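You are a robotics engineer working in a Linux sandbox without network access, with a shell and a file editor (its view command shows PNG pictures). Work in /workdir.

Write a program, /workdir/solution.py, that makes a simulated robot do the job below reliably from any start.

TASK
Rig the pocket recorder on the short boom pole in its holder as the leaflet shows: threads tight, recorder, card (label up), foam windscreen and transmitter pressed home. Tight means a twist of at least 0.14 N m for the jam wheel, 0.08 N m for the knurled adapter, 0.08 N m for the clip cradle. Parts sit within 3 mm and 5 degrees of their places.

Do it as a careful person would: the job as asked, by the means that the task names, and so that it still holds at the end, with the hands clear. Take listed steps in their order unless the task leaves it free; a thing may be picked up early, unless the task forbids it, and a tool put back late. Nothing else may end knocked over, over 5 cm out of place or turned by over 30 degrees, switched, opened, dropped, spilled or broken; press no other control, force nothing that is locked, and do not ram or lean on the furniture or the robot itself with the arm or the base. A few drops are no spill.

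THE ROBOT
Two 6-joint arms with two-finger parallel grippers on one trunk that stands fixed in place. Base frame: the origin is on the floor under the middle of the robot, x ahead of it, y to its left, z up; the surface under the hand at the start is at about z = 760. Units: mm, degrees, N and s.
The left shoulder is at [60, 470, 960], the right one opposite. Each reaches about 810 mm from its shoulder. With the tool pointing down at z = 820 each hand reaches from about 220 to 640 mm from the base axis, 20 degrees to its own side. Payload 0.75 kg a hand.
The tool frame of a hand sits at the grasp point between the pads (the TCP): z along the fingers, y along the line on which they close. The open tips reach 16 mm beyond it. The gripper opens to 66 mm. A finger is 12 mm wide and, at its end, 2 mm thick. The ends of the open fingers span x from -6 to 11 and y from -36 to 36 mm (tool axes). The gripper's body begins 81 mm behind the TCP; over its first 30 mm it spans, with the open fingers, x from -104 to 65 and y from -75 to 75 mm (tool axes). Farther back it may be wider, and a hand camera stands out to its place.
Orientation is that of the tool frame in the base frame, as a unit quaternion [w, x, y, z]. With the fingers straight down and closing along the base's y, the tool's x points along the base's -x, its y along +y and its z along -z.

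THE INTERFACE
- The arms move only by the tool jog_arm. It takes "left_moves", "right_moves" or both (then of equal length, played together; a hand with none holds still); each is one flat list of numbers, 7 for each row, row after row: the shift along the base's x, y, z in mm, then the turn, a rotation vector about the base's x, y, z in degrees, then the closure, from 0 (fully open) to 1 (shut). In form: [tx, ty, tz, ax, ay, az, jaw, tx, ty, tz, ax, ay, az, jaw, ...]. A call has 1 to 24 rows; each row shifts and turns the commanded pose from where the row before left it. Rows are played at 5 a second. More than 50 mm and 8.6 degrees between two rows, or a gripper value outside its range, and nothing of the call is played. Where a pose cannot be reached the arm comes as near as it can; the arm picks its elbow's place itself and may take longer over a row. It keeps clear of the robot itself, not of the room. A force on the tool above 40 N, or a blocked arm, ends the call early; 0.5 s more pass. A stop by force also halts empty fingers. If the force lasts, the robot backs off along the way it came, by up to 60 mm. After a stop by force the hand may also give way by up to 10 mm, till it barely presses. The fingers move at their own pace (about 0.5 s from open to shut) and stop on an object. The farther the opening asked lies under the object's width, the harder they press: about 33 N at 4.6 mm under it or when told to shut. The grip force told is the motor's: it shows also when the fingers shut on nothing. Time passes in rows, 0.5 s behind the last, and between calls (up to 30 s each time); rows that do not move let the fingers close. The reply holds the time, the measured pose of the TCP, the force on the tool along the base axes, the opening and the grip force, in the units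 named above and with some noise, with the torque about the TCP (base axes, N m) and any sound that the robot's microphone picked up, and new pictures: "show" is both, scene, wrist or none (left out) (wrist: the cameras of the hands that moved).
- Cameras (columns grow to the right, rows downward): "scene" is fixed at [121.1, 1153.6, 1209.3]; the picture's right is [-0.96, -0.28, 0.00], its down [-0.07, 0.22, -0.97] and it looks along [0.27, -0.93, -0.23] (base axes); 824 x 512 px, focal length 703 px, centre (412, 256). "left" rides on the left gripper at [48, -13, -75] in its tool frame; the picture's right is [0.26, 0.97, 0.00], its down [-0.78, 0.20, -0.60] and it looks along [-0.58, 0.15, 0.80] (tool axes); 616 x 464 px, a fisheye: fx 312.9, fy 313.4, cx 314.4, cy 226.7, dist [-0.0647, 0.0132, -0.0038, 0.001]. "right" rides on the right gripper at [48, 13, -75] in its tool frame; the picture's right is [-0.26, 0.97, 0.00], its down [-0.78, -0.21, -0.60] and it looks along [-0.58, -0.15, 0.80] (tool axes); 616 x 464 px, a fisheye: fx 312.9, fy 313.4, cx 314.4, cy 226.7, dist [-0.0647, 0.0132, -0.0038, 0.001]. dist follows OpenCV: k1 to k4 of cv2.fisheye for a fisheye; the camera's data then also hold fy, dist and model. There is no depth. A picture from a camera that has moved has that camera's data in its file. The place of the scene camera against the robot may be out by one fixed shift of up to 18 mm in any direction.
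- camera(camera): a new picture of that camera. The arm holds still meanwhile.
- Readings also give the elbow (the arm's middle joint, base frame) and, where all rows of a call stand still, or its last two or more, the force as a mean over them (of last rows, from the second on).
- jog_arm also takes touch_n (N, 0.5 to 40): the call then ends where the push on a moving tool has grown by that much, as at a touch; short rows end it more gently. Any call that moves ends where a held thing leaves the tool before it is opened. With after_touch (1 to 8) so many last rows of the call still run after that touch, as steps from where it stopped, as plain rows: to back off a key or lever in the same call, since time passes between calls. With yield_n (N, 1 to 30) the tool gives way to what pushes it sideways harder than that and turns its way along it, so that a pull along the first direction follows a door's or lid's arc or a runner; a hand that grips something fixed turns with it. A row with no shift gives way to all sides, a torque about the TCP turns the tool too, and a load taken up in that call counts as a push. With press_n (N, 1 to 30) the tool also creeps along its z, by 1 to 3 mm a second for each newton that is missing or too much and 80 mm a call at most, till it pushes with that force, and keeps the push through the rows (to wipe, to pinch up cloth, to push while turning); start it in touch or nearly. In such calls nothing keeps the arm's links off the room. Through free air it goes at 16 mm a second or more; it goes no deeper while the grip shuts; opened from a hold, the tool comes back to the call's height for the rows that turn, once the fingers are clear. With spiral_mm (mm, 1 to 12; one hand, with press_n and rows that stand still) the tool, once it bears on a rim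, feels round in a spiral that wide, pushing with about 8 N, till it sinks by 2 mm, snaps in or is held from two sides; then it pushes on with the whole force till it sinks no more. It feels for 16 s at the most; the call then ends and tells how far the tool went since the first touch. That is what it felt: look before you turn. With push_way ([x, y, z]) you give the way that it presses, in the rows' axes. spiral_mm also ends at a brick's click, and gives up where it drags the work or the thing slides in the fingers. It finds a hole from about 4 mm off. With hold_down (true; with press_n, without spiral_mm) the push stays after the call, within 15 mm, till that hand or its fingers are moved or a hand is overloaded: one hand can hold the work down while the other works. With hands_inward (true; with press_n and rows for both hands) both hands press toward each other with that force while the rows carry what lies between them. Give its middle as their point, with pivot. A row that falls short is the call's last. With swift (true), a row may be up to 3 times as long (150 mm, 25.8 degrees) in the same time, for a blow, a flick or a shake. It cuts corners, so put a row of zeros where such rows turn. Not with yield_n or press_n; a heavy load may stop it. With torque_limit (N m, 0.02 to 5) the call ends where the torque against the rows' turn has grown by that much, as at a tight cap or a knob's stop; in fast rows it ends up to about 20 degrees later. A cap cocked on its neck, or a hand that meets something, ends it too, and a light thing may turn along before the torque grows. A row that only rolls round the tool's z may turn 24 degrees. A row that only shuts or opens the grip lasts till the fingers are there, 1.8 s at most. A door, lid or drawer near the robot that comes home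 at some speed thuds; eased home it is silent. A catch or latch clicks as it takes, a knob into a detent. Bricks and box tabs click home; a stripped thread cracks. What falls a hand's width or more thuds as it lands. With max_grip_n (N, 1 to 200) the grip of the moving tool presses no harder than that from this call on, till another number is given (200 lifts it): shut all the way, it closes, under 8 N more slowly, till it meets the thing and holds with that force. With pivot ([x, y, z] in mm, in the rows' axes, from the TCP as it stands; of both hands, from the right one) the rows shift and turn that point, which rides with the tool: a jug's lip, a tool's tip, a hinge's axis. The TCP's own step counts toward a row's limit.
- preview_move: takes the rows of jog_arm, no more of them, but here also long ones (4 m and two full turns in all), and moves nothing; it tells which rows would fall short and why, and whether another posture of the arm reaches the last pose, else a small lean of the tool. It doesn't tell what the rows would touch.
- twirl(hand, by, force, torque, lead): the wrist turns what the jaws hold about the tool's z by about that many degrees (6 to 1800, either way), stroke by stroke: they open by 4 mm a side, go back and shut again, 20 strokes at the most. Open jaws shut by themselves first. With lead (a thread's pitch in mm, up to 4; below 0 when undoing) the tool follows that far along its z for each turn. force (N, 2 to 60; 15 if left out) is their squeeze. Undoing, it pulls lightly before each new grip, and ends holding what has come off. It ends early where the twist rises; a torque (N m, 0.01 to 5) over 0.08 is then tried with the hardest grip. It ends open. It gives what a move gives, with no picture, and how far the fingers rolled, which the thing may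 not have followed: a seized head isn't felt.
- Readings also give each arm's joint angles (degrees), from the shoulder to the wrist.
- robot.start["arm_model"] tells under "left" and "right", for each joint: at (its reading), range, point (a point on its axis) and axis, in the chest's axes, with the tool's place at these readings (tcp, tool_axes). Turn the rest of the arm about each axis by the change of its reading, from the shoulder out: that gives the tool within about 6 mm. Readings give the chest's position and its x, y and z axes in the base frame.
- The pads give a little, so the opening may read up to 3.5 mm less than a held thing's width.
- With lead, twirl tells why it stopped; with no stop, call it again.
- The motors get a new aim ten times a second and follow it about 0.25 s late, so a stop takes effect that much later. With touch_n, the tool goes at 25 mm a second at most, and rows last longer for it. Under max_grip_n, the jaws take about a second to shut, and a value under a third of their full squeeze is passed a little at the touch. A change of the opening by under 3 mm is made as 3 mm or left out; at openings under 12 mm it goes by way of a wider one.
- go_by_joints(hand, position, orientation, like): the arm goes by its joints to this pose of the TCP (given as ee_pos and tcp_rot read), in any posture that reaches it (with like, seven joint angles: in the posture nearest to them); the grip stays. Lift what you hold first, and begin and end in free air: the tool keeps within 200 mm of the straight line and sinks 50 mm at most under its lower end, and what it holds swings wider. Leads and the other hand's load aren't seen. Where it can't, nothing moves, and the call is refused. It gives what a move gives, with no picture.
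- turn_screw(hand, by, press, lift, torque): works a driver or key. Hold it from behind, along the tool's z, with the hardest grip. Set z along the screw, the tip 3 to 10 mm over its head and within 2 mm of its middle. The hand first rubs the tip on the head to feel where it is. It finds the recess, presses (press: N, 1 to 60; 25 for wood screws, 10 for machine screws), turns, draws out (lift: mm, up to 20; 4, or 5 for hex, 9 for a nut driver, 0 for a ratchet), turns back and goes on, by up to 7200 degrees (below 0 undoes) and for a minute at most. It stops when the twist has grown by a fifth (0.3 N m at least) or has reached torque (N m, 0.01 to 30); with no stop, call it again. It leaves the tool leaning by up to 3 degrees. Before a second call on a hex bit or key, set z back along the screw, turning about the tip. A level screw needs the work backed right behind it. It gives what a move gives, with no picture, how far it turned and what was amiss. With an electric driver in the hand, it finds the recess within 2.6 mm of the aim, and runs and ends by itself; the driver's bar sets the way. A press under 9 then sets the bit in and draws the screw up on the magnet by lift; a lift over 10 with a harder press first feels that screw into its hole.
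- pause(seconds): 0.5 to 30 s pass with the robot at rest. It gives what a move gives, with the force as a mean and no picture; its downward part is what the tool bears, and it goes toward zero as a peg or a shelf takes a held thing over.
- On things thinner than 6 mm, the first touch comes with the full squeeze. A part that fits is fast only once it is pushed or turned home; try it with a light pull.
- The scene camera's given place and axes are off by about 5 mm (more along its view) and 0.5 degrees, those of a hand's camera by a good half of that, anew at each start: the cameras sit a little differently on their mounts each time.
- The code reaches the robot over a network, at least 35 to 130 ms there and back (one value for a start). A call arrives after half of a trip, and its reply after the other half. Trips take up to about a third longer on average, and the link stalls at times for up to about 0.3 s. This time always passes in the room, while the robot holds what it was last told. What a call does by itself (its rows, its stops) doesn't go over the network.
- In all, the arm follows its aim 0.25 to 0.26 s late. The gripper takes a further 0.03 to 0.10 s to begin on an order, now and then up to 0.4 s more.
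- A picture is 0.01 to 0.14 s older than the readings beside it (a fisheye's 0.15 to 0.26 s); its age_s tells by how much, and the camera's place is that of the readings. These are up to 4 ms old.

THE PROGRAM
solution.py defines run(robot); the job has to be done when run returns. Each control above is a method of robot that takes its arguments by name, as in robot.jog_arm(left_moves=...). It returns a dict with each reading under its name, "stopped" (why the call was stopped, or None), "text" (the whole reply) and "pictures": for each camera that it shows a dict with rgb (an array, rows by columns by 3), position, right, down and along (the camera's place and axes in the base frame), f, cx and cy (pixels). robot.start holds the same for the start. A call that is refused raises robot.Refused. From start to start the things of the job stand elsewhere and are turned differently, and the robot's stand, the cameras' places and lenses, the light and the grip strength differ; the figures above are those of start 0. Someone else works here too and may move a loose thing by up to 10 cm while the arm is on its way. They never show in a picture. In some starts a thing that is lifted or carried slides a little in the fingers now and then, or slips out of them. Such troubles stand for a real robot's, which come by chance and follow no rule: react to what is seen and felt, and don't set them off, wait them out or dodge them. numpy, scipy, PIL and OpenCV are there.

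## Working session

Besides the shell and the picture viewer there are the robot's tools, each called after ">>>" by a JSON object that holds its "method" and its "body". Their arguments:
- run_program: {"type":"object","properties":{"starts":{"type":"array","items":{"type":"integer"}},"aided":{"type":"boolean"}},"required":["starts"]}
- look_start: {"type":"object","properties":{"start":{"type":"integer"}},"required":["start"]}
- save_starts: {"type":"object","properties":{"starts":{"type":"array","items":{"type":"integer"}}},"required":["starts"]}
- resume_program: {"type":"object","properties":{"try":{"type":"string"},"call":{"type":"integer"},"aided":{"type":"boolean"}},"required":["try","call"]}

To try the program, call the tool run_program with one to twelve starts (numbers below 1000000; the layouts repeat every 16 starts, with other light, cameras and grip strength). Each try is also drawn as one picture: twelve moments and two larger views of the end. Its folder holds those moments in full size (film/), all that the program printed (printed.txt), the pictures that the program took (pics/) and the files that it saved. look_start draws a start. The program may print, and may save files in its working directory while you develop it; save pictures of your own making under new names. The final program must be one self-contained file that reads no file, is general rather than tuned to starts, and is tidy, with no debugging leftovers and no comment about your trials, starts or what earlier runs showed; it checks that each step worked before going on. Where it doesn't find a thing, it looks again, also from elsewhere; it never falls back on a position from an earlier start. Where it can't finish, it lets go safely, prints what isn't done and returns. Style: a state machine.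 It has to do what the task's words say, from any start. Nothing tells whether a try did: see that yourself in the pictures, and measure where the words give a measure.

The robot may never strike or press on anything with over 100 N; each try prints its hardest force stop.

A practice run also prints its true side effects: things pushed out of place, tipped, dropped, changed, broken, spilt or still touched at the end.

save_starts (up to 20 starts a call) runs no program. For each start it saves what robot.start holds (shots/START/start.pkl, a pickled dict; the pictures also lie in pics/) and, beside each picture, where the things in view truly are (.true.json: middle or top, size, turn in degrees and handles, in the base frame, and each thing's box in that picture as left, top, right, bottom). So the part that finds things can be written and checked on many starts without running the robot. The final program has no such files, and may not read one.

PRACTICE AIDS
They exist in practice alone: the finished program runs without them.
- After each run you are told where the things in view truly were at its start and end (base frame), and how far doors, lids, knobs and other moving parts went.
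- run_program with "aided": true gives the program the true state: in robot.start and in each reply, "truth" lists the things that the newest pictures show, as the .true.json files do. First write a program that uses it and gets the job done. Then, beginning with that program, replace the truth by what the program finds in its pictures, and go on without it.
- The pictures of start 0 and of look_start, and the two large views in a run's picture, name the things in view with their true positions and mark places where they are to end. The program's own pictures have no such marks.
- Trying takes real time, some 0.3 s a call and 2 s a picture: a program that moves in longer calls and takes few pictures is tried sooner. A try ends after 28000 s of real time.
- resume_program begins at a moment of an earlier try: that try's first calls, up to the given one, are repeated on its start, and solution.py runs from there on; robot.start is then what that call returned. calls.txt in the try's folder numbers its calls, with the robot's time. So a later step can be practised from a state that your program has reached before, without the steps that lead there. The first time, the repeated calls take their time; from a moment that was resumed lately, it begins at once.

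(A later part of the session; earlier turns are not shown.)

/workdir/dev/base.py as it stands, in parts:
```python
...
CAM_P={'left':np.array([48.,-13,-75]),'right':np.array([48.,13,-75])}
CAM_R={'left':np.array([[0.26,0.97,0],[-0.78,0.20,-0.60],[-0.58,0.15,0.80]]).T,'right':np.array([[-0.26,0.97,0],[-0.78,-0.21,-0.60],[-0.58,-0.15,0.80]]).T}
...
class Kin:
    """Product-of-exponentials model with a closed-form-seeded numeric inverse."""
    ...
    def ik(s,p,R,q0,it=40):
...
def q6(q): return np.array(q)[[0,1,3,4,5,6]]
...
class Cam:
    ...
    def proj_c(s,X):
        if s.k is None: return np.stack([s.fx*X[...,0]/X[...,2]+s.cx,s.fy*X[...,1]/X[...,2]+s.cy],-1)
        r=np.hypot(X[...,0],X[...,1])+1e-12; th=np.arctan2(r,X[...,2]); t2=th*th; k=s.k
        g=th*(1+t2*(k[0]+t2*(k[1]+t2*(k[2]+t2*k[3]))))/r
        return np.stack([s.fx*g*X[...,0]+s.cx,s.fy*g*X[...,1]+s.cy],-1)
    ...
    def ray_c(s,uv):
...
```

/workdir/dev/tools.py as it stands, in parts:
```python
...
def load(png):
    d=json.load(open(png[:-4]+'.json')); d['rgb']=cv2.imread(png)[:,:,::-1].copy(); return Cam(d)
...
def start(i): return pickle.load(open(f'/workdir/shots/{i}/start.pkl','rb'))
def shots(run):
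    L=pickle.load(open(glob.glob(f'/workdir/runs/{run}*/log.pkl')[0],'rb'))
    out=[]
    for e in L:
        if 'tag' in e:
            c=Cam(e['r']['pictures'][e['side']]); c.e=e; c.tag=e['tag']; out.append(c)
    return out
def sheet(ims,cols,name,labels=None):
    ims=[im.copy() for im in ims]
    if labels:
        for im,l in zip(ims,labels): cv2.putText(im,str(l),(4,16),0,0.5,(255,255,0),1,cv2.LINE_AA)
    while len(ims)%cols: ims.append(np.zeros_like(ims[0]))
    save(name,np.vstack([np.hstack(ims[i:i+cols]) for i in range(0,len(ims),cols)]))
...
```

```bash
cat /workdir/runs/005*/printed.txt
```

```text
[ 32.89  15.28 101.2    0.    63.58   2.84]
joint 0
[ 0.2  0.4  0.6  0.8  1.   1.2  1.4  1.6  1.4  1.2  1.   0.8  0.6  0.4  0.2  0.  -0.2 -0.4 -0.6 -0.8 -1.  -1.2 -1.4 -1.6 -1.4 -1.2 -1.  -0.8 -0.6 -0.4 -0.2  0. ]
[-0.1  -0.08  0.13  0.35  0.71  0.97  0.93  1.2   1.2   1.2   1.18  1.11  0.8   0.66  0.42  0.15 -0.   -0.28 -0.53 -0.67 -0.73 -1.04 -1.17 -1.27 -1.39 -1.35 -1.34 -1.16 -0.93 -0.74 -0.6  -0.38]
 others range [2.59 0.43 0.68 0.5  1.07 0.55]
joint 1
[ 0.2  0.4  0.6  0.8  1.   1.2  1.4  1.6  1.4  1.2  1.   0.8  0.6  0.4  0.2  0.  -0.2 -0.4 -0.6 -0.8 -1.  -1.2 -1.4 -1.6 -1.4 -1.2 -1.  -0.8 -0.6 -0.4 -0.2  0. ]
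[-0.01 -0.02 -0.    0.45  0.6   0.61  1.23  1.34  1.35  1.36  1.36  1.38  1.36  1.31  1.29  0.89  0.66  0.37  0.32 -0.   -0.06 -0.09 -0.38 -0.39 -0.45 -0.47 -0.49 -0.55 -0.51 -0.54 -0.48 -0.32]
 others range [0.16 1.93 0.26 0.57 0.69 0.62]
joint 2
[ 0.2  0.4  0.6  0.8  1.   1.2  1.4  1.6  1.4  1.2  1.   0.8  0.6  0.4  0.2  0.  -0.2 -0.4 -0.6 -0.8 -1.  -1.2 -1.4 -1.6 -1.4 -1.2 -1.  -0.8 -0.6 -0.4 -0.2  0. ]
[ 0.56  0.67  0.78  1.07  1.4   1.42  1.4   2.01  1.96  2.    1.97  2.01  1.63  1.62  1.11  0.98  1.03  0.92  0.91  0.42  0.36  0.23 -0.41 -0.66 -0.72 -0.68 -0.67 -0.41 -0.43 -0.14  0.09  0.15]
 others range [0.11 0.35 2.73 0.45 0.79 0.34]
joint 3
[ 0.4  0.8  1.2  1.6  2.   2.4  2.8  3.2  2.8  2.4  2.   1.6  1.2  0.8  0.4  0.  -0.4 -0.8 -1.2 -1.6 -2.  -2.4 -2.8 -3.2 -2.8 -2.4 -2.  -1.6 -1.2 -0.8 -0.4  0. ]
[ 0.65  1.05  1.46  1.87  2.27  2.68  2.96  3.37  3.37  2.76  2.76  2.15  2.03  1.54  0.73  0.77  0.15 -0.17 -0.21 -0.99 -1.51 -1.51 -1.95 -2.69 -2.81 -2.08 -1.59 -0.98 -0.98 -0.45 -0.37 -0.01]
 others range [0.12 0.12 0.26 6.18 0.63 0.36]
joint 4
[ 0.4  0.8  1.2  1.6  2.   2.4  2.8  3.2  2.8  2.4  2.   1.6  1.2  0.8  0.4  0.  -0.4 -0.8 -1.2 -1.6 -2.  -2.4 -2.8 -3.2 -2.8 -2.4 -2.  -1.6 -1.2 -0.8 -0.4  0. ]
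[ 0.09  0.35  1.02  1.04  1.64  1.94  2.4   3.2   2.59  2.3   1.74  1.75  1.17  0.86  0.1  -0.45 -0.58 -0.9  -1.27 -1.87 -2.3  -2.32 -2.76 -3.24 -3.37 -2.57 -2.55 -2.16 -1.59 -0.94 -0.95 -0.4 ]
 others range [0.09 0.16 0.18 0.41 6.57 0.27]
joint 5
[ 0.4  0.8  1.2  1.6  2.   2.4  2.8  3.2  2.8  2.4  2.   1.6  1.2  0.8  0.4  0.  -0.4 -0.8 -1.2 -1.6 -2.  -2.4 -2.8 -3.2 -2.8 -2.4 -2.  -1.6 -1.2 -0.8 -0.4  0. ]
[-0.34 -0.2   0.06  0.74  0.96  1.65  1.78  2.43  2.35  2.2   2.08  1.39  1.39  0.99  0.24  0.18 -0.34 -0.8  -1.05 -1.58 -2.05 -2.3  -2.63 -3.03 -3.28 -2.91 -2.57 -2.41 -2.01 -1.94 -1.33 -0.75]
 others range [0.13 0.13 0.3  0.48 0.61 5.72]
pause [-2.09 -0.6  -2.5 ] [-0.5 -0.2  0.3] [-0.02 -0.03  0.06]
pause [-2.09 -0.7  -2.6 ] [-1.3 -0.7 -0.1] [-0.03 -0.02  0.07]
pause [-2.09 -0.7  -2.6 ] [-0.3 -0.3  0.3] [-0.01 -0.02  0.07]
pause [-2.09 -0.7  -2.6 ] [ 0.1 -0.7  0.2] [-0.05 -0.01  0.07]
0 66.1 0.0
0.2 52.8 0.1
0.4 39.9 0.0
0.6 25.9 0.0
0.8 12.9 0.1
0.9 5.9 0.0
1 0.0 22.9
0 66.1 0.0
0.2 52.8 0.1
0.4 39.9 0.2
0.6 25.9 0.2
0.8 12.9 0.0
0.9 5.9 0.0
1 0.0 22.8
```

```bash
cd /workdir/dev; python3 -c "
from tools import *
np.set_printoptions(linewidth=200,suppress=True,precision=2)
L=pickle.load(open(glob.glob('/workdir/runs/005*/log.pkl')[0],'rb'))
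s=start(10);K=Kin(s['arm_model']['right'],s['chest position'])
for e in L[2:2+32]+L[2+5*32:2+5*32+16]:
    r=e['r']; qc,_=K.ik(e['cp'],e['cR'],q6(r['right_joint angles']))
    print(r['time'],qc,q6(r['right_joint angles']),np.array(r['right_ee_pos'])-e['cp'],r['right_ft_force'],r['right_moment'])
"
```

```text
6.2 [ 33.09  15.28 101.2    0.01  63.58   2.83] [ 32.9  14.9 101.1   0.3  64.    2.8] [-0.12 -1.08  3.3 ] [1.3, -0.3, 1.4] [-0.1, 0.04, 0.06]
7.0 [ 33.29  15.28 101.2    0.    63.57   2.84] [ 32.9  14.9 101.2   0.3  63.7   2.8] [ 0.95 -2.07  2.5 ] [0.8, 0.4, 2.5] [-0.07, 0.03, -0.03]
7.8 [ 33.49  15.28 101.2    0.01  63.57   2.84] [ 33.   14.9 101.3   0.4  63.7   2.8] [ 0.33 -2.25  2.  ] [0.1, 0.3, 1.9] [-0.07, -0.01, -0.02]
8.6 [ 33.69  15.28 101.2    0.    63.57   2.84] [ 33.3  15.  101.4   0.3  63.6   2.7] [ 0.51 -2.12  1.6 ] [1.0, 1.1, 2.8] [-0.01, 0.1, -0.1]
9.4 [ 33.89  15.28 101.2    0.01  63.58   2.84] [ 33.6  15.1 101.5   0.3  63.5   2.7] [-0.4 -2.1  0.1] [0.0, -1.2, 1.4] [0.0, 0.11, 0.0]
10.2 [ 34.09  15.28 101.2    0.01  63.58   2.84] [ 33.8  15.1 101.5   0.3  63.5   2.7] [-0.31 -1.57  0.1 ] [-0.6, -0.9, 1.6] [-0.03, 0.05, 0.06]
11.0 [ 34.29  15.27 101.2    0.    63.57   2.84] [ 33.8  15.1 101.5   0.6  63.3   2.4] [ 0.19 -1.44 -0.1 ] [0.9, 1.4, 2.2] [-0.07, 0.03, 0.01]
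11.8 [ 34.49  15.28 101.2    0.    63.57   2.84] [ 34.1  15.1 101.5   0.5  63.2   2.4] [ 0.08 -1.51 -0.  ] [0.9, -0.9, 2.4] [0.0, 0.05, 0.0]
12.6 [ 34.29  15.28 101.2    0.    63.57   2.84] [ 34.1  15.1 101.6   0.5  63.2   2.4] [-0.71 -0.34 -0.1 ] [1.2, 0.9, 1.6] [0.0, 0.09, -0.09]
13.4 [ 34.09  15.28 101.2    0.    63.57   2.84] [ 34.1  15.1 101.6   0.5  63.2   2.4] [-1.61  0.73 -0.2 ] [-0.5, 0.3, 0.7] [0.01, 0.07, -0.07]
14.2 [ 33.89  15.28 101.2    0.    63.58   2.84] [ 34.1  15.1 101.6   0.3  63.3   2.5] [-2.1  1.2 -0.8] [-2.8, -0.3, 0.8] [0.05, -0.02, 0.01]
15.0 [ 33.69  15.27 101.2    0.    63.58   2.84] [ 34.   15.1 101.6   0.3  63.3   2.5] [-2.69  1.88 -0.8 ] [-1.0, -0.9, 0.7] [0.04, -0.01, 0.03]
15.8 [ 33.49  15.28 101.2    0.    63.58   2.84] [ 33.7  15.1 101.6   0.3  63.3   2.5] [-2.47  1.55 -0.8 ] [-2.5, -1.2, 1.4] [0.05, -0.01, -0.06]
16.7 [ 33.29  15.27 101.2    0.    63.58   2.84] [ 33.6  15.2 101.6   0.3  63.1   2.5] [-2.15  2.03 -0.9 ] [-1.1, -0.1, 2.0] [-0.05, -0.05, -0.02]
17.5 [ 33.09  15.27 101.2    0.    63.58   2.84] [ 33.3  15.2 101.6   0.5  63.2   2.5] [-2.62  1.62 -1.4 ] [-1.2, -0.2, 1.6] [-0.06, 0.08, 0.02]
18.3 [ 32.89  15.28 101.2    0.    63.58   2.84] [ 33.   15.2 101.6   0.5  63.2   2.5] [-2.29  1.3  -1.3 ] [-0.3, 0.0, 0.6] [0.03, -0.03, -0.06]
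19.3 [ 32.69  15.27 101.2    0.    63.58   2.84] [ 32.9  15.3 101.6   0.3  63.3   2.4] [-2.85  0.99 -1.7 ] [-2.1, -1.3, 1.3] [0.05, -0.02, 0.01]
20.1 [ 32.49  15.27 101.2    0.    63.58   2.84] [ 32.6  15.3 101.6   0.3  63.3   2.4] [-2.02  0.88 -1.9 ] [-0.3, 0.4, 0.3] [0.03, 0.05, -0.03]
20.9 [ 32.29  15.27 101.2    0.    63.58   2.84] [ 32.4  15.3 101.6   0.3  63.1   2.4] [-1.57  1.07 -1.8 ] [0.7, 1.3, 1.7] [-0.04, 0.05, 0.0]
21.7 [ 32.09  15.27 101.2    0.    63.58   2.84] [ 32.3  15.3 101.6   0.3  63.1   2.4] [-1.93  1.37 -2.  ] [0.4, 1.4, -0.1] [-0.03, 0.02, -0.03]
22.5 [ 31.89  15.27 101.21   0.    63.57   2.84] [ 32.2  15.3 101.7   0.3  63.    2.4] [-2.27  2.17 -2.1 ] [-0.4, -0.3, -0.6] [-0.04, 0.07, 0.04]
23.3 [ 31.69  15.27 101.2    0.    63.57   2.84] [ 31.9  15.3 101.7   0.3  63.    2.4] [-1.92  1.47 -2.  ] [0.1, -0.1, -0.1] [0.01, -0.04, -0.07]
24.1 [ 31.49  15.27 101.2    0.01  63.58   2.84] [ 31.7  15.3 101.7   0.2  63.5   2.5] [-3.06  0.57 -2.  ] [-0.5, 0.1, 0.2] [-0.03, 0.02, 0.0]
24.9 [ 31.29  15.27 101.21   0.    63.58   2.84] [ 31.6  15.3 101.7   0.2  63.3   2.5] [-2.9   1.68 -1.9 ] [0.6, 0.8, 1.5] [-0.03, 0.03, -0.03]
25.7 [ 31.49  15.27 101.2    0.    63.58   2.84] [ 31.5  15.3 101.7   0.2  63.2   2.5] [-1.76  0.07 -2.  ] [-1.4, -1.2, 1.3] [-0.02, -0.02, 0.09]
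26.5 [ 31.69  15.27 101.2    0.01  63.58   2.84] [ 31.5  15.3 101.7   0.2  63.3   2.6] [-1.12 -1.23 -2.  ] [-0.5, -0.5, 1.0] [0.04, -0.07, 0.07]
27.3 [ 31.89  15.27 101.2    0.01  63.58   2.84] [ 31.6  15.3 101.7   0.2  63.3   2.6] [-0.47 -2.43 -2.  ] [2.6, 0.5, 0.6] [-0.06, 0.05, 0.04]
28.1 [ 32.09  15.27 101.2    0.01  63.58   2.84] [ 31.8  15.3 101.7   0.2  63.3   2.6] [-0.63 -2.63 -2.  ] [3.1, 0.4, 0.3] [-0.05, 0.06, 0.02]
28.9 [ 32.29  15.27 101.2    0.01  63.58   2.84] [ 32.   15.3 101.7   0.2  63.3   2.6] [-0.77 -2.53 -2.1 ] [2.3, 1.8, 0.8] [-0.04, 0.06, 0.05]
29.7 [ 32.49  15.27 101.2    0.01  63.57   2.84] [ 32.1  15.3 101.7   0.2  63.3   2.6] [-0.82 -2.62 -2.3 ] [1.8, 0.8, 0.3] [-0.06, 0.06, -0.03]
30.5 [ 32.69  15.27 101.21   0.01  63.57   2.84] [ 32.3  15.3 101.7   0.2  63.2   2.6] [-0.35 -2.81 -2.3 ] [2.0, 1.5, 0.6] [-0.03, 0.04, 0.03]
31.3 [ 32.89  15.27 101.21   0.    63.57   2.84] [ 32.5  15.3 101.7   0.2  63.1   2.7] [-0.19 -2.7  -2.4 ] [1.6, 0.5, 0.0] [0.04, -0.04, 0.05]
135.3 [ 32.89  15.27 101.2    0.01  63.57   3.24] [ 32.7  15.3 101.8   0.5  63.2   2.6] [-2.09 -1.1  -2.9 ] [0.7, -0.4, 0.0] [-0.01, -0.06, -0.02]
136.1 [ 32.89  15.27 101.21   0.01  63.57   3.64] [ 32.7  15.3 101.8   0.5  63.2   2.8] [-2.09 -1.1  -2.9 ] [1.0, 0.8, 0.9] [-0.07, 0.0, 0.06]
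136.9 [ 32.89  15.27 101.21   0.01  63.57   4.04] [ 32.7  15.3 101.8   0.5  63.2   3.1] [-2.19 -1.1  -2.9 ] [1.3, 1.0, 0.9] [-0.03, 0.03, 0.08]
137.7 [ 32.89  15.27 101.21   0.01  63.57   4.44] [ 32.7  15.3 101.9   0.5  63.2   3.7] [-2.19 -1.2  -3.  ] [-0.3, -0.1, 0.7] [0.02, -0.03, 0.06]
138.5 [ 32.89  15.27 101.21   0.01  63.57   4.84] [ 32.7  15.3 101.9   0.5  63.2   3.9] [-2.19 -1.2  -3.  ] [0.3, 1.1, 0.4] [-0.01, -0.02, 0.1]
139.3 [ 32.89  15.27 101.21   0.01  63.57   5.24] [ 32.7  15.3 101.9   0.5  63.2   4.6] [-2.39 -1.3  -3.  ] [-0.4, 0.8, -0.3] [0.01, -0.1, 0.05]
140.1 [ 32.89  15.27 101.21   0.01  63.57   5.64] [ 32.7  15.3 101.8   0.5  63.3   4.6] [-2.39 -1.4  -3.  ] [0.2, -0.1, -0.6] [0.01, -0.04, 0.06]
140.9 [ 32.89  15.27 101.2    0.01  63.57   6.04] [ 32.7  15.3 101.8   0.5  63.4   5.2] [-2.59 -1.5  -2.8 ] [-0.4, -0.3, -1.3] [0.02, -0.06, 0.09]
141.7 [ 32.89  15.27 101.2    0.01  63.58   5.64] [ 32.7  15.3 101.8   0.5  63.5   5.2] [-3.09 -1.9  -2.7 ] [-2.2, -1.9, -0.1] [0.01, -0.07, -0.03]
142.5 [ 32.89  15.27 101.2    0.    63.58   5.24] [ 32.7  15.3 101.8   0.5  62.9   5.1] [-1.19 -0.7  -2.9 ] [1.5, 0.7, 0.9] [0.02, 0.07, -0.09]
143.3 [ 32.89  15.27 101.2    0.    63.58   4.84] [ 32.7  15.3 101.8   0.3  63.4   5. ] [-2.29 -2.2  -3.  ] [-2.9, -2.1, 0.5] [0.03, -0.01, -0.12]
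144.1 [ 32.89  15.27 101.2    0.01  63.58   4.44] [ 32.7  15.3 101.8   0.3  63.4   4.2] [-2.29 -2.2  -3.  ] [-2.0, -1.0, 0.0] [0.01, -0.04, -0.06]
144.9 [ 32.89  15.27 101.2    0.    63.58   4.04] [ 32.7  15.3 101.8   0.3  63.4   4.2] [-2.29 -2.2  -3.  ] [-2.5, -0.7, 0.3] [0.05, -0.06, -0.05]
145.7 [ 32.89  15.27 101.2    0.    63.58   3.64] [ 32.7  15.3 101.8   0.3  63.6   3.8] [-2.79 -2.5  -2.9 ] [-3.1, -1.1, -0.9] [0.04, -0.12, -0.03]
146.5 [ 32.89  15.27 101.2    0.01  63.58   3.24] [ 32.7  15.3 101.8   0.5  63.6   3.1] [-3.09 -1.8  -2.7 ] [-3.0, -1.1, -0.9] [0.06, -0.02, -0.05]
147.4 [ 32.89  15.27 101.2    0.    63.58   2.84] [ 32.7  15.3 101.8   0.4  63.3   2.9] [-1.99 -1.5  -2.8 ] [-1.0, -0.3, -0.4] [0.01, -0.02, -0.06]
```

```bash
cd /workdir/dev; python3 -c "
from tools import *
S=shots('005')
ims=[]
for i in (0,3,6,7,10,13):
    c=S[i]; im=(255*(c.rgb/255.)**0.55).astype(np.uint8); side=c.e['side']; g=c.e['gap']
    for X,col in [([0,0,0],(255,0,0))]+[([x,sg*g/2,z],(255,255,0)) for x in(-6,6) for sg in (-1,1) for z in (16,0,-20,-40)]:
        uv=c.proj_c((np.array(X)-CAM_P[side])@CAM_R[side]); cv2.circle(im,(int(uv[0]+.5),int(uv[1]+.5)),2,col,-1)
    ims.append(im)
sheet(ims,3,'/tmp/a.png')
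"
```

```text
(no output)
```

View /tmp/a.png

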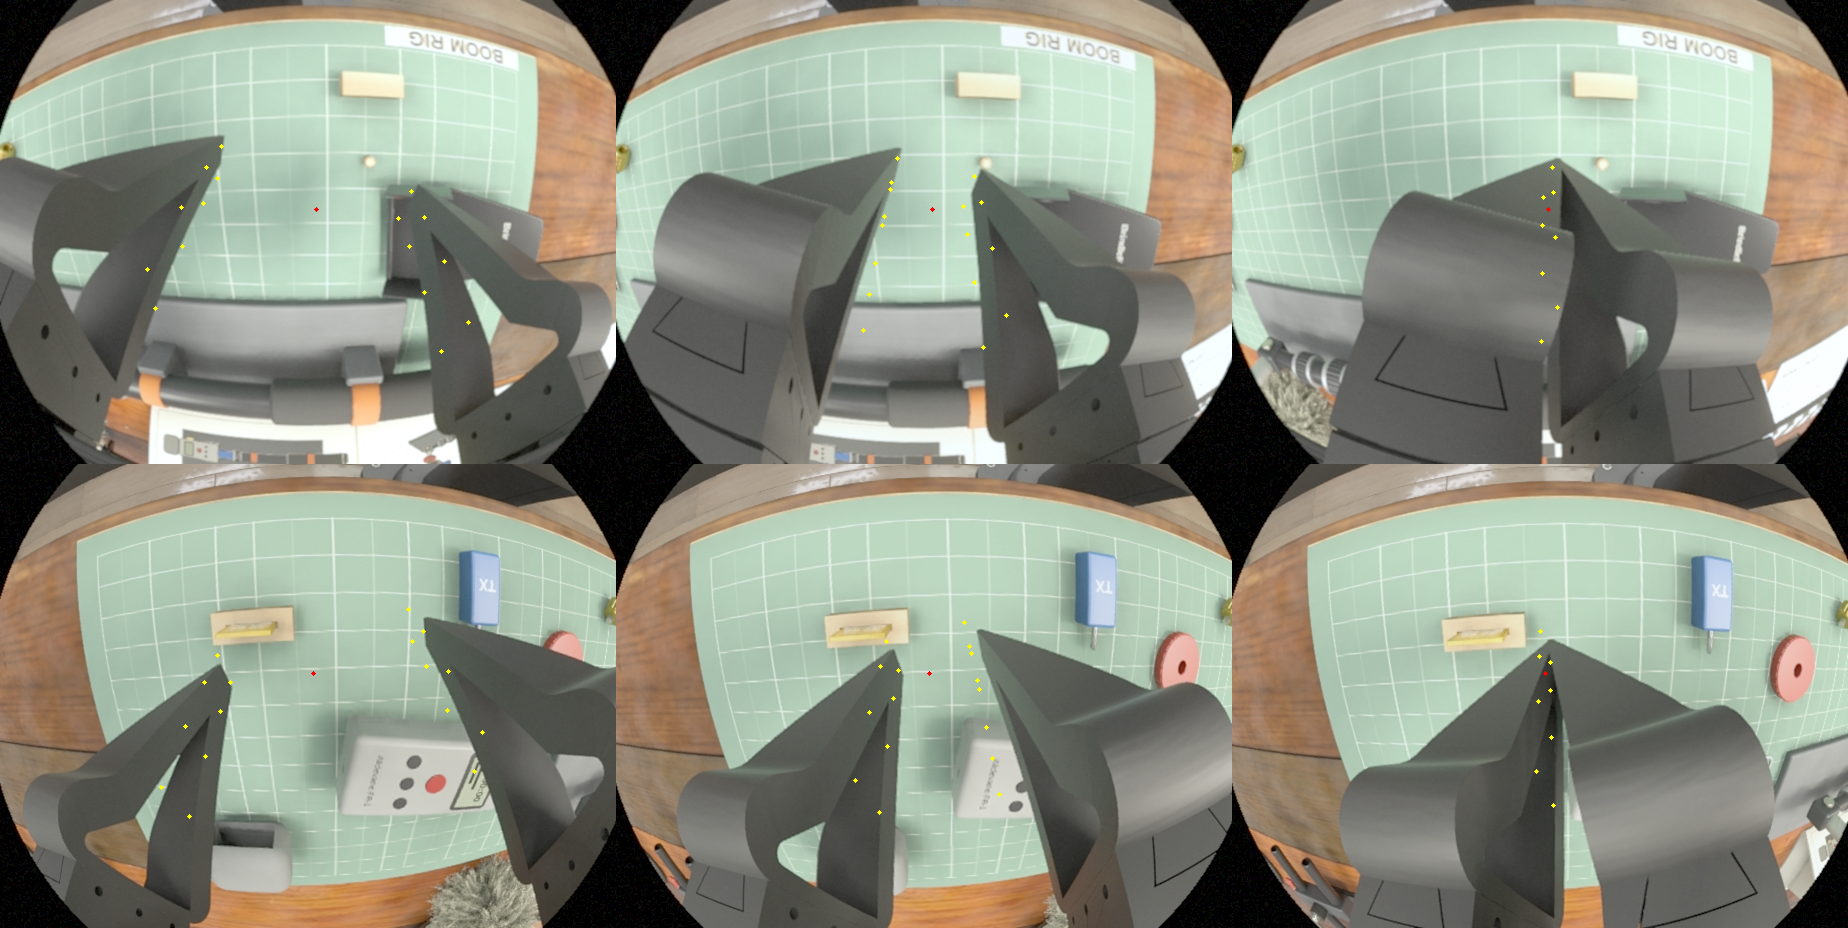

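```bash
cd /workdir/dev; cat >> tools.py <<'EOF'
def zoom(c,u0,v0,w,h,z,gamma=1.0,step=10):
    im=c.rgb if hasattr(c,'rgb') else c
    M=np.array([[1/z,0,u0],[0,1/z,v0]]); im=cv2.warpAffine(im,M,(int(w*z),int(h*z)),flags=cv2.INTER_CUBIC|cv2.WARP_INVERSE_MAP)
    if gamma!=1: im=(255*(im/255.)**gamma).astype(np.uint8)
    if step:
        for u in range((int(u0)//step+1)*step,int(u0+w),step):
            x=int((u-u0)*z); cv2.line(im,(x,0),(x,6),(255,255,0),1)
            if u%(2*step)==0: cv2.putText(im,str(u),(x-12,18),0,0.4,(255,255,0),1,cv2.LINE_AA)
        for v in range((int(v0)//step+1)*step,int(v0+h),step):
            y=int((v-v0)*z); cv2.line(im,(0,y),(6,y),(255,255,0),1)
            if v%(2*step)==0: cv2.putText(im,str(v),(8,y+4),0,0.4,(255,255,0),1,cv2.LINE_AA)
    return im
EOF
python3 -c "
from tools import *
S=shots('005')
sheet([zoom(S[i],0,130,616,334,2.5,0.5,20) for i in (7,10)],1,'/tmp/a.png')
"
```

```text
(no output)
```

View /tmp/a.png

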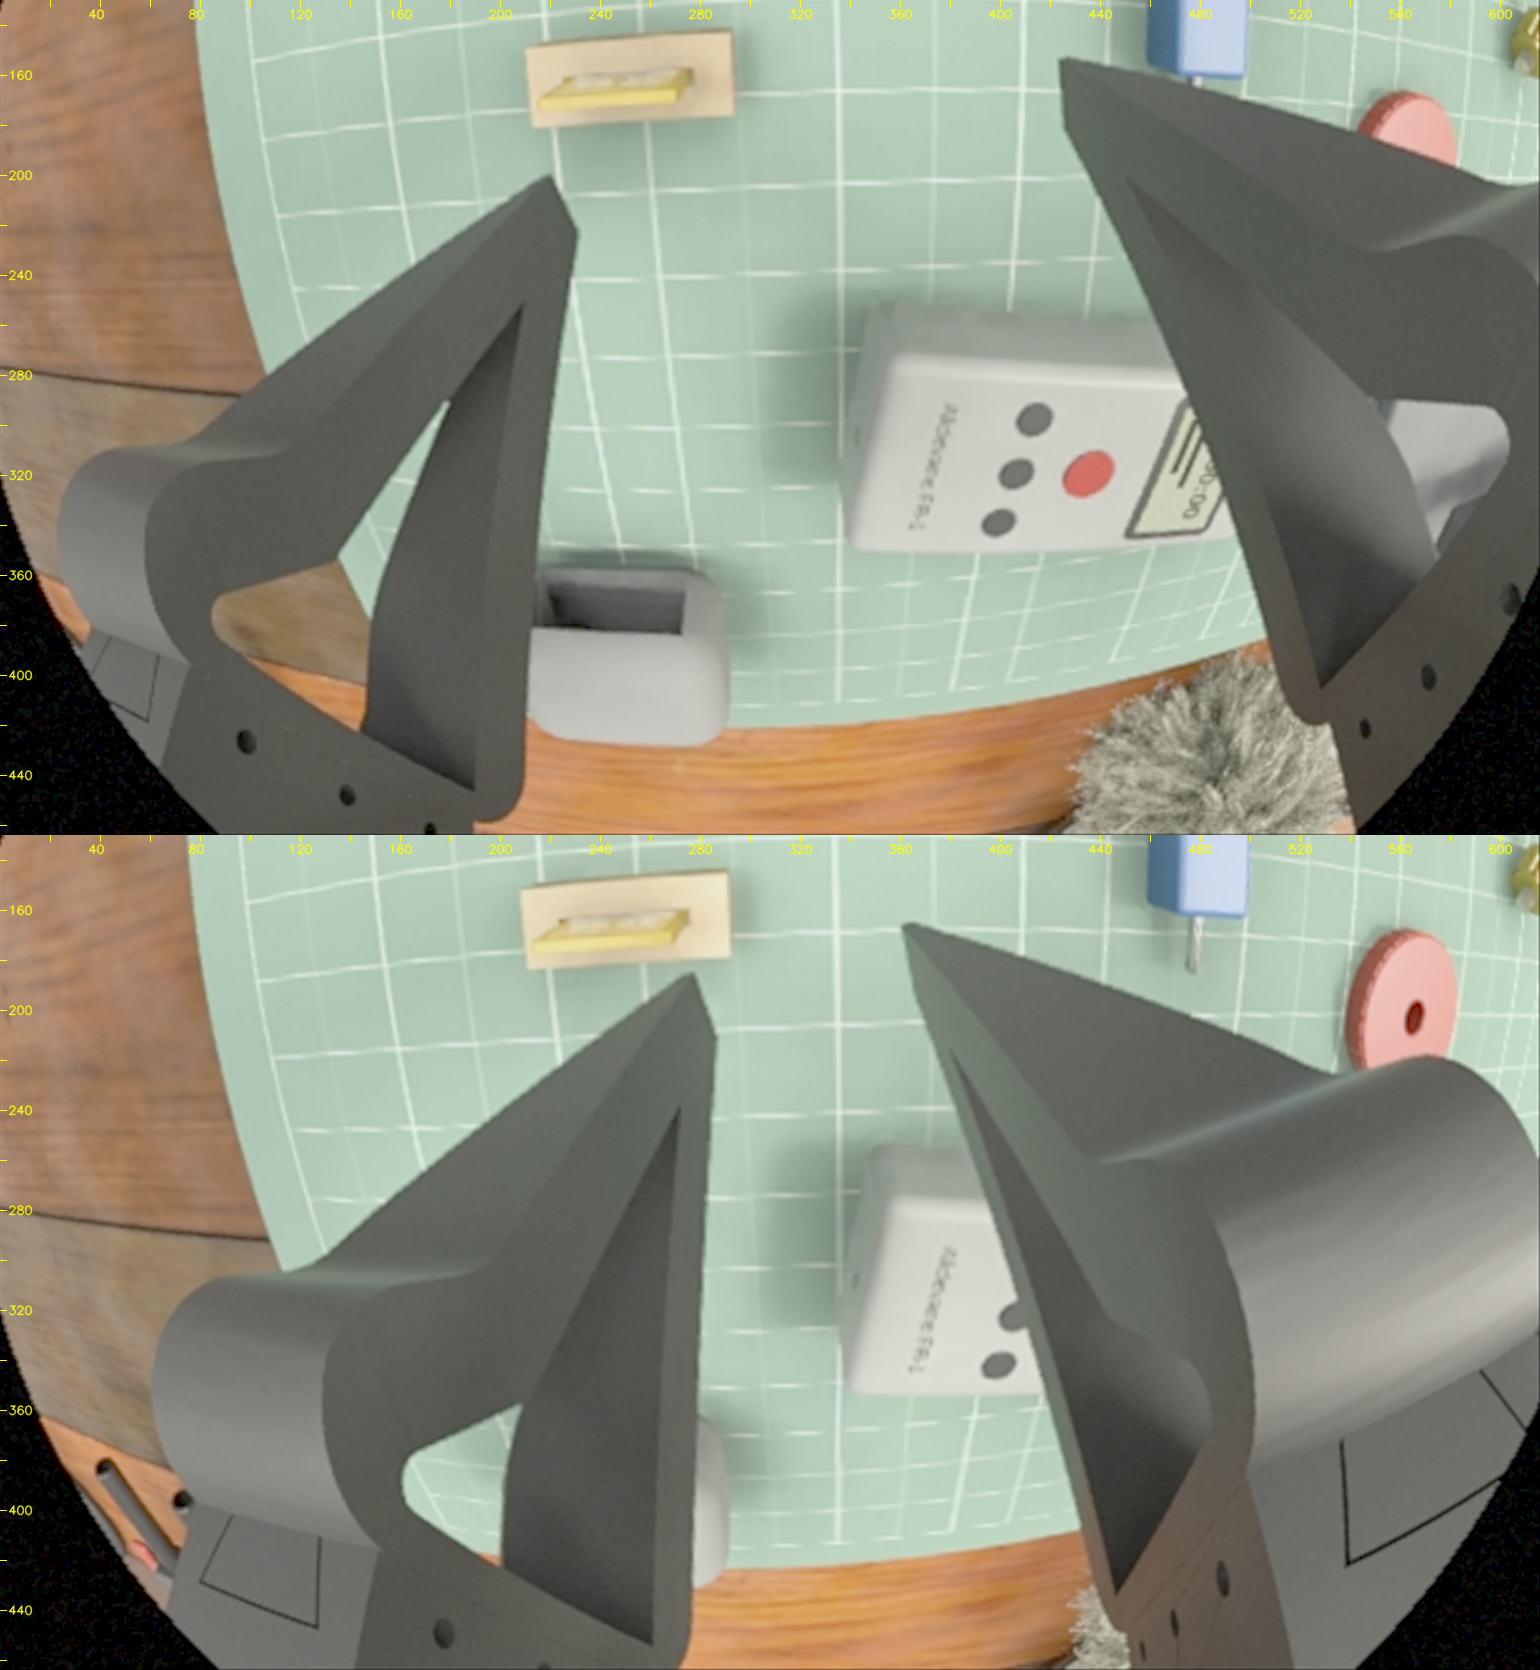

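```bash
cd /workdir/dev; python3 -c "
from tools import *
S=shots('005')
ims=[]
for i,sg in ((7,-1),(7,1),(0,-1),(0,1)):
    c=S[i]; side=c.e['side']
    xs=np.arange(45,-30,-0.2); zs=np.arange(-90,30,0.2); Z,X=np.meshgrid(zs,xs,indexing='ij'); P=np.stack([X,np.full_like(X,sg*33),Z],-1)
    uv=c.proj_c((P-CAM_P[side])@CAM_R[side]).astype(np.float32); im=cv2.remap(c.rgb,uv[...,0],uv[...,1],cv2.INTER_CUBIC); im=(255*(im/255.)**0.5).astype(np.uint8)
    for x in range(-30,45,10): cv2.line(im,(int((45-x)*5),0),(int((45-x)*5),600),(255,255,0) if x else (255,0,0),1)
    for z in range(-90,30,10): cv2.line(im,(0,int((z+90)*5)),(400,int((z+90)*5)),(255,255,0) if z else (255,0,0),1)
    ims.append(im)
sheet(ims,4,'/tmp/a.png')
def tri(side,obs):
    A=[];b=[]
    for (u,v),dy in obs:
        d=CAM_R[side]@S[0].ray_c([u,v]); P=np.eye(3)-np.outer(d,d); A.append(P); b.append(P@(CAM_P[side]-[0,dy,0]))
    return np.linalg.lstsq(np.vstack(A),np.concatenate(b),rcond=None)[0].round(1)
print('tip',tri('right',[((221,199.5),-33),((277.5,185),-13)]),tri('right',[((231.5,223),-33),((287,210),-13)]),tri('right',[((423.5,153.5),33),((361,166),13)]))
print('outer',tri('right',[((77,307),-33),((128,300),-13)]),tri('right',[((59,350),-33),((129,362),-13)]),tri('right',[((23,345),-33),((61,355),-13)]),tri('right',[((190,446),-33),((261,454),-13)]),tri('right',[((99,426),-33),((178,449),-13)]))
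"
```

```text
tip [ 5.4  2.9 10.1] [-3.5  3.3  8.6] [5.4 3.3 9.5]
outer [ 17.7 -18.7 -43.8] [ 23.6  -4.4 -60.6] [ 24.  -22.6 -61.2] [-19.7  -4.5 -62.2] [ 10.   -4.4 -68.6]
```

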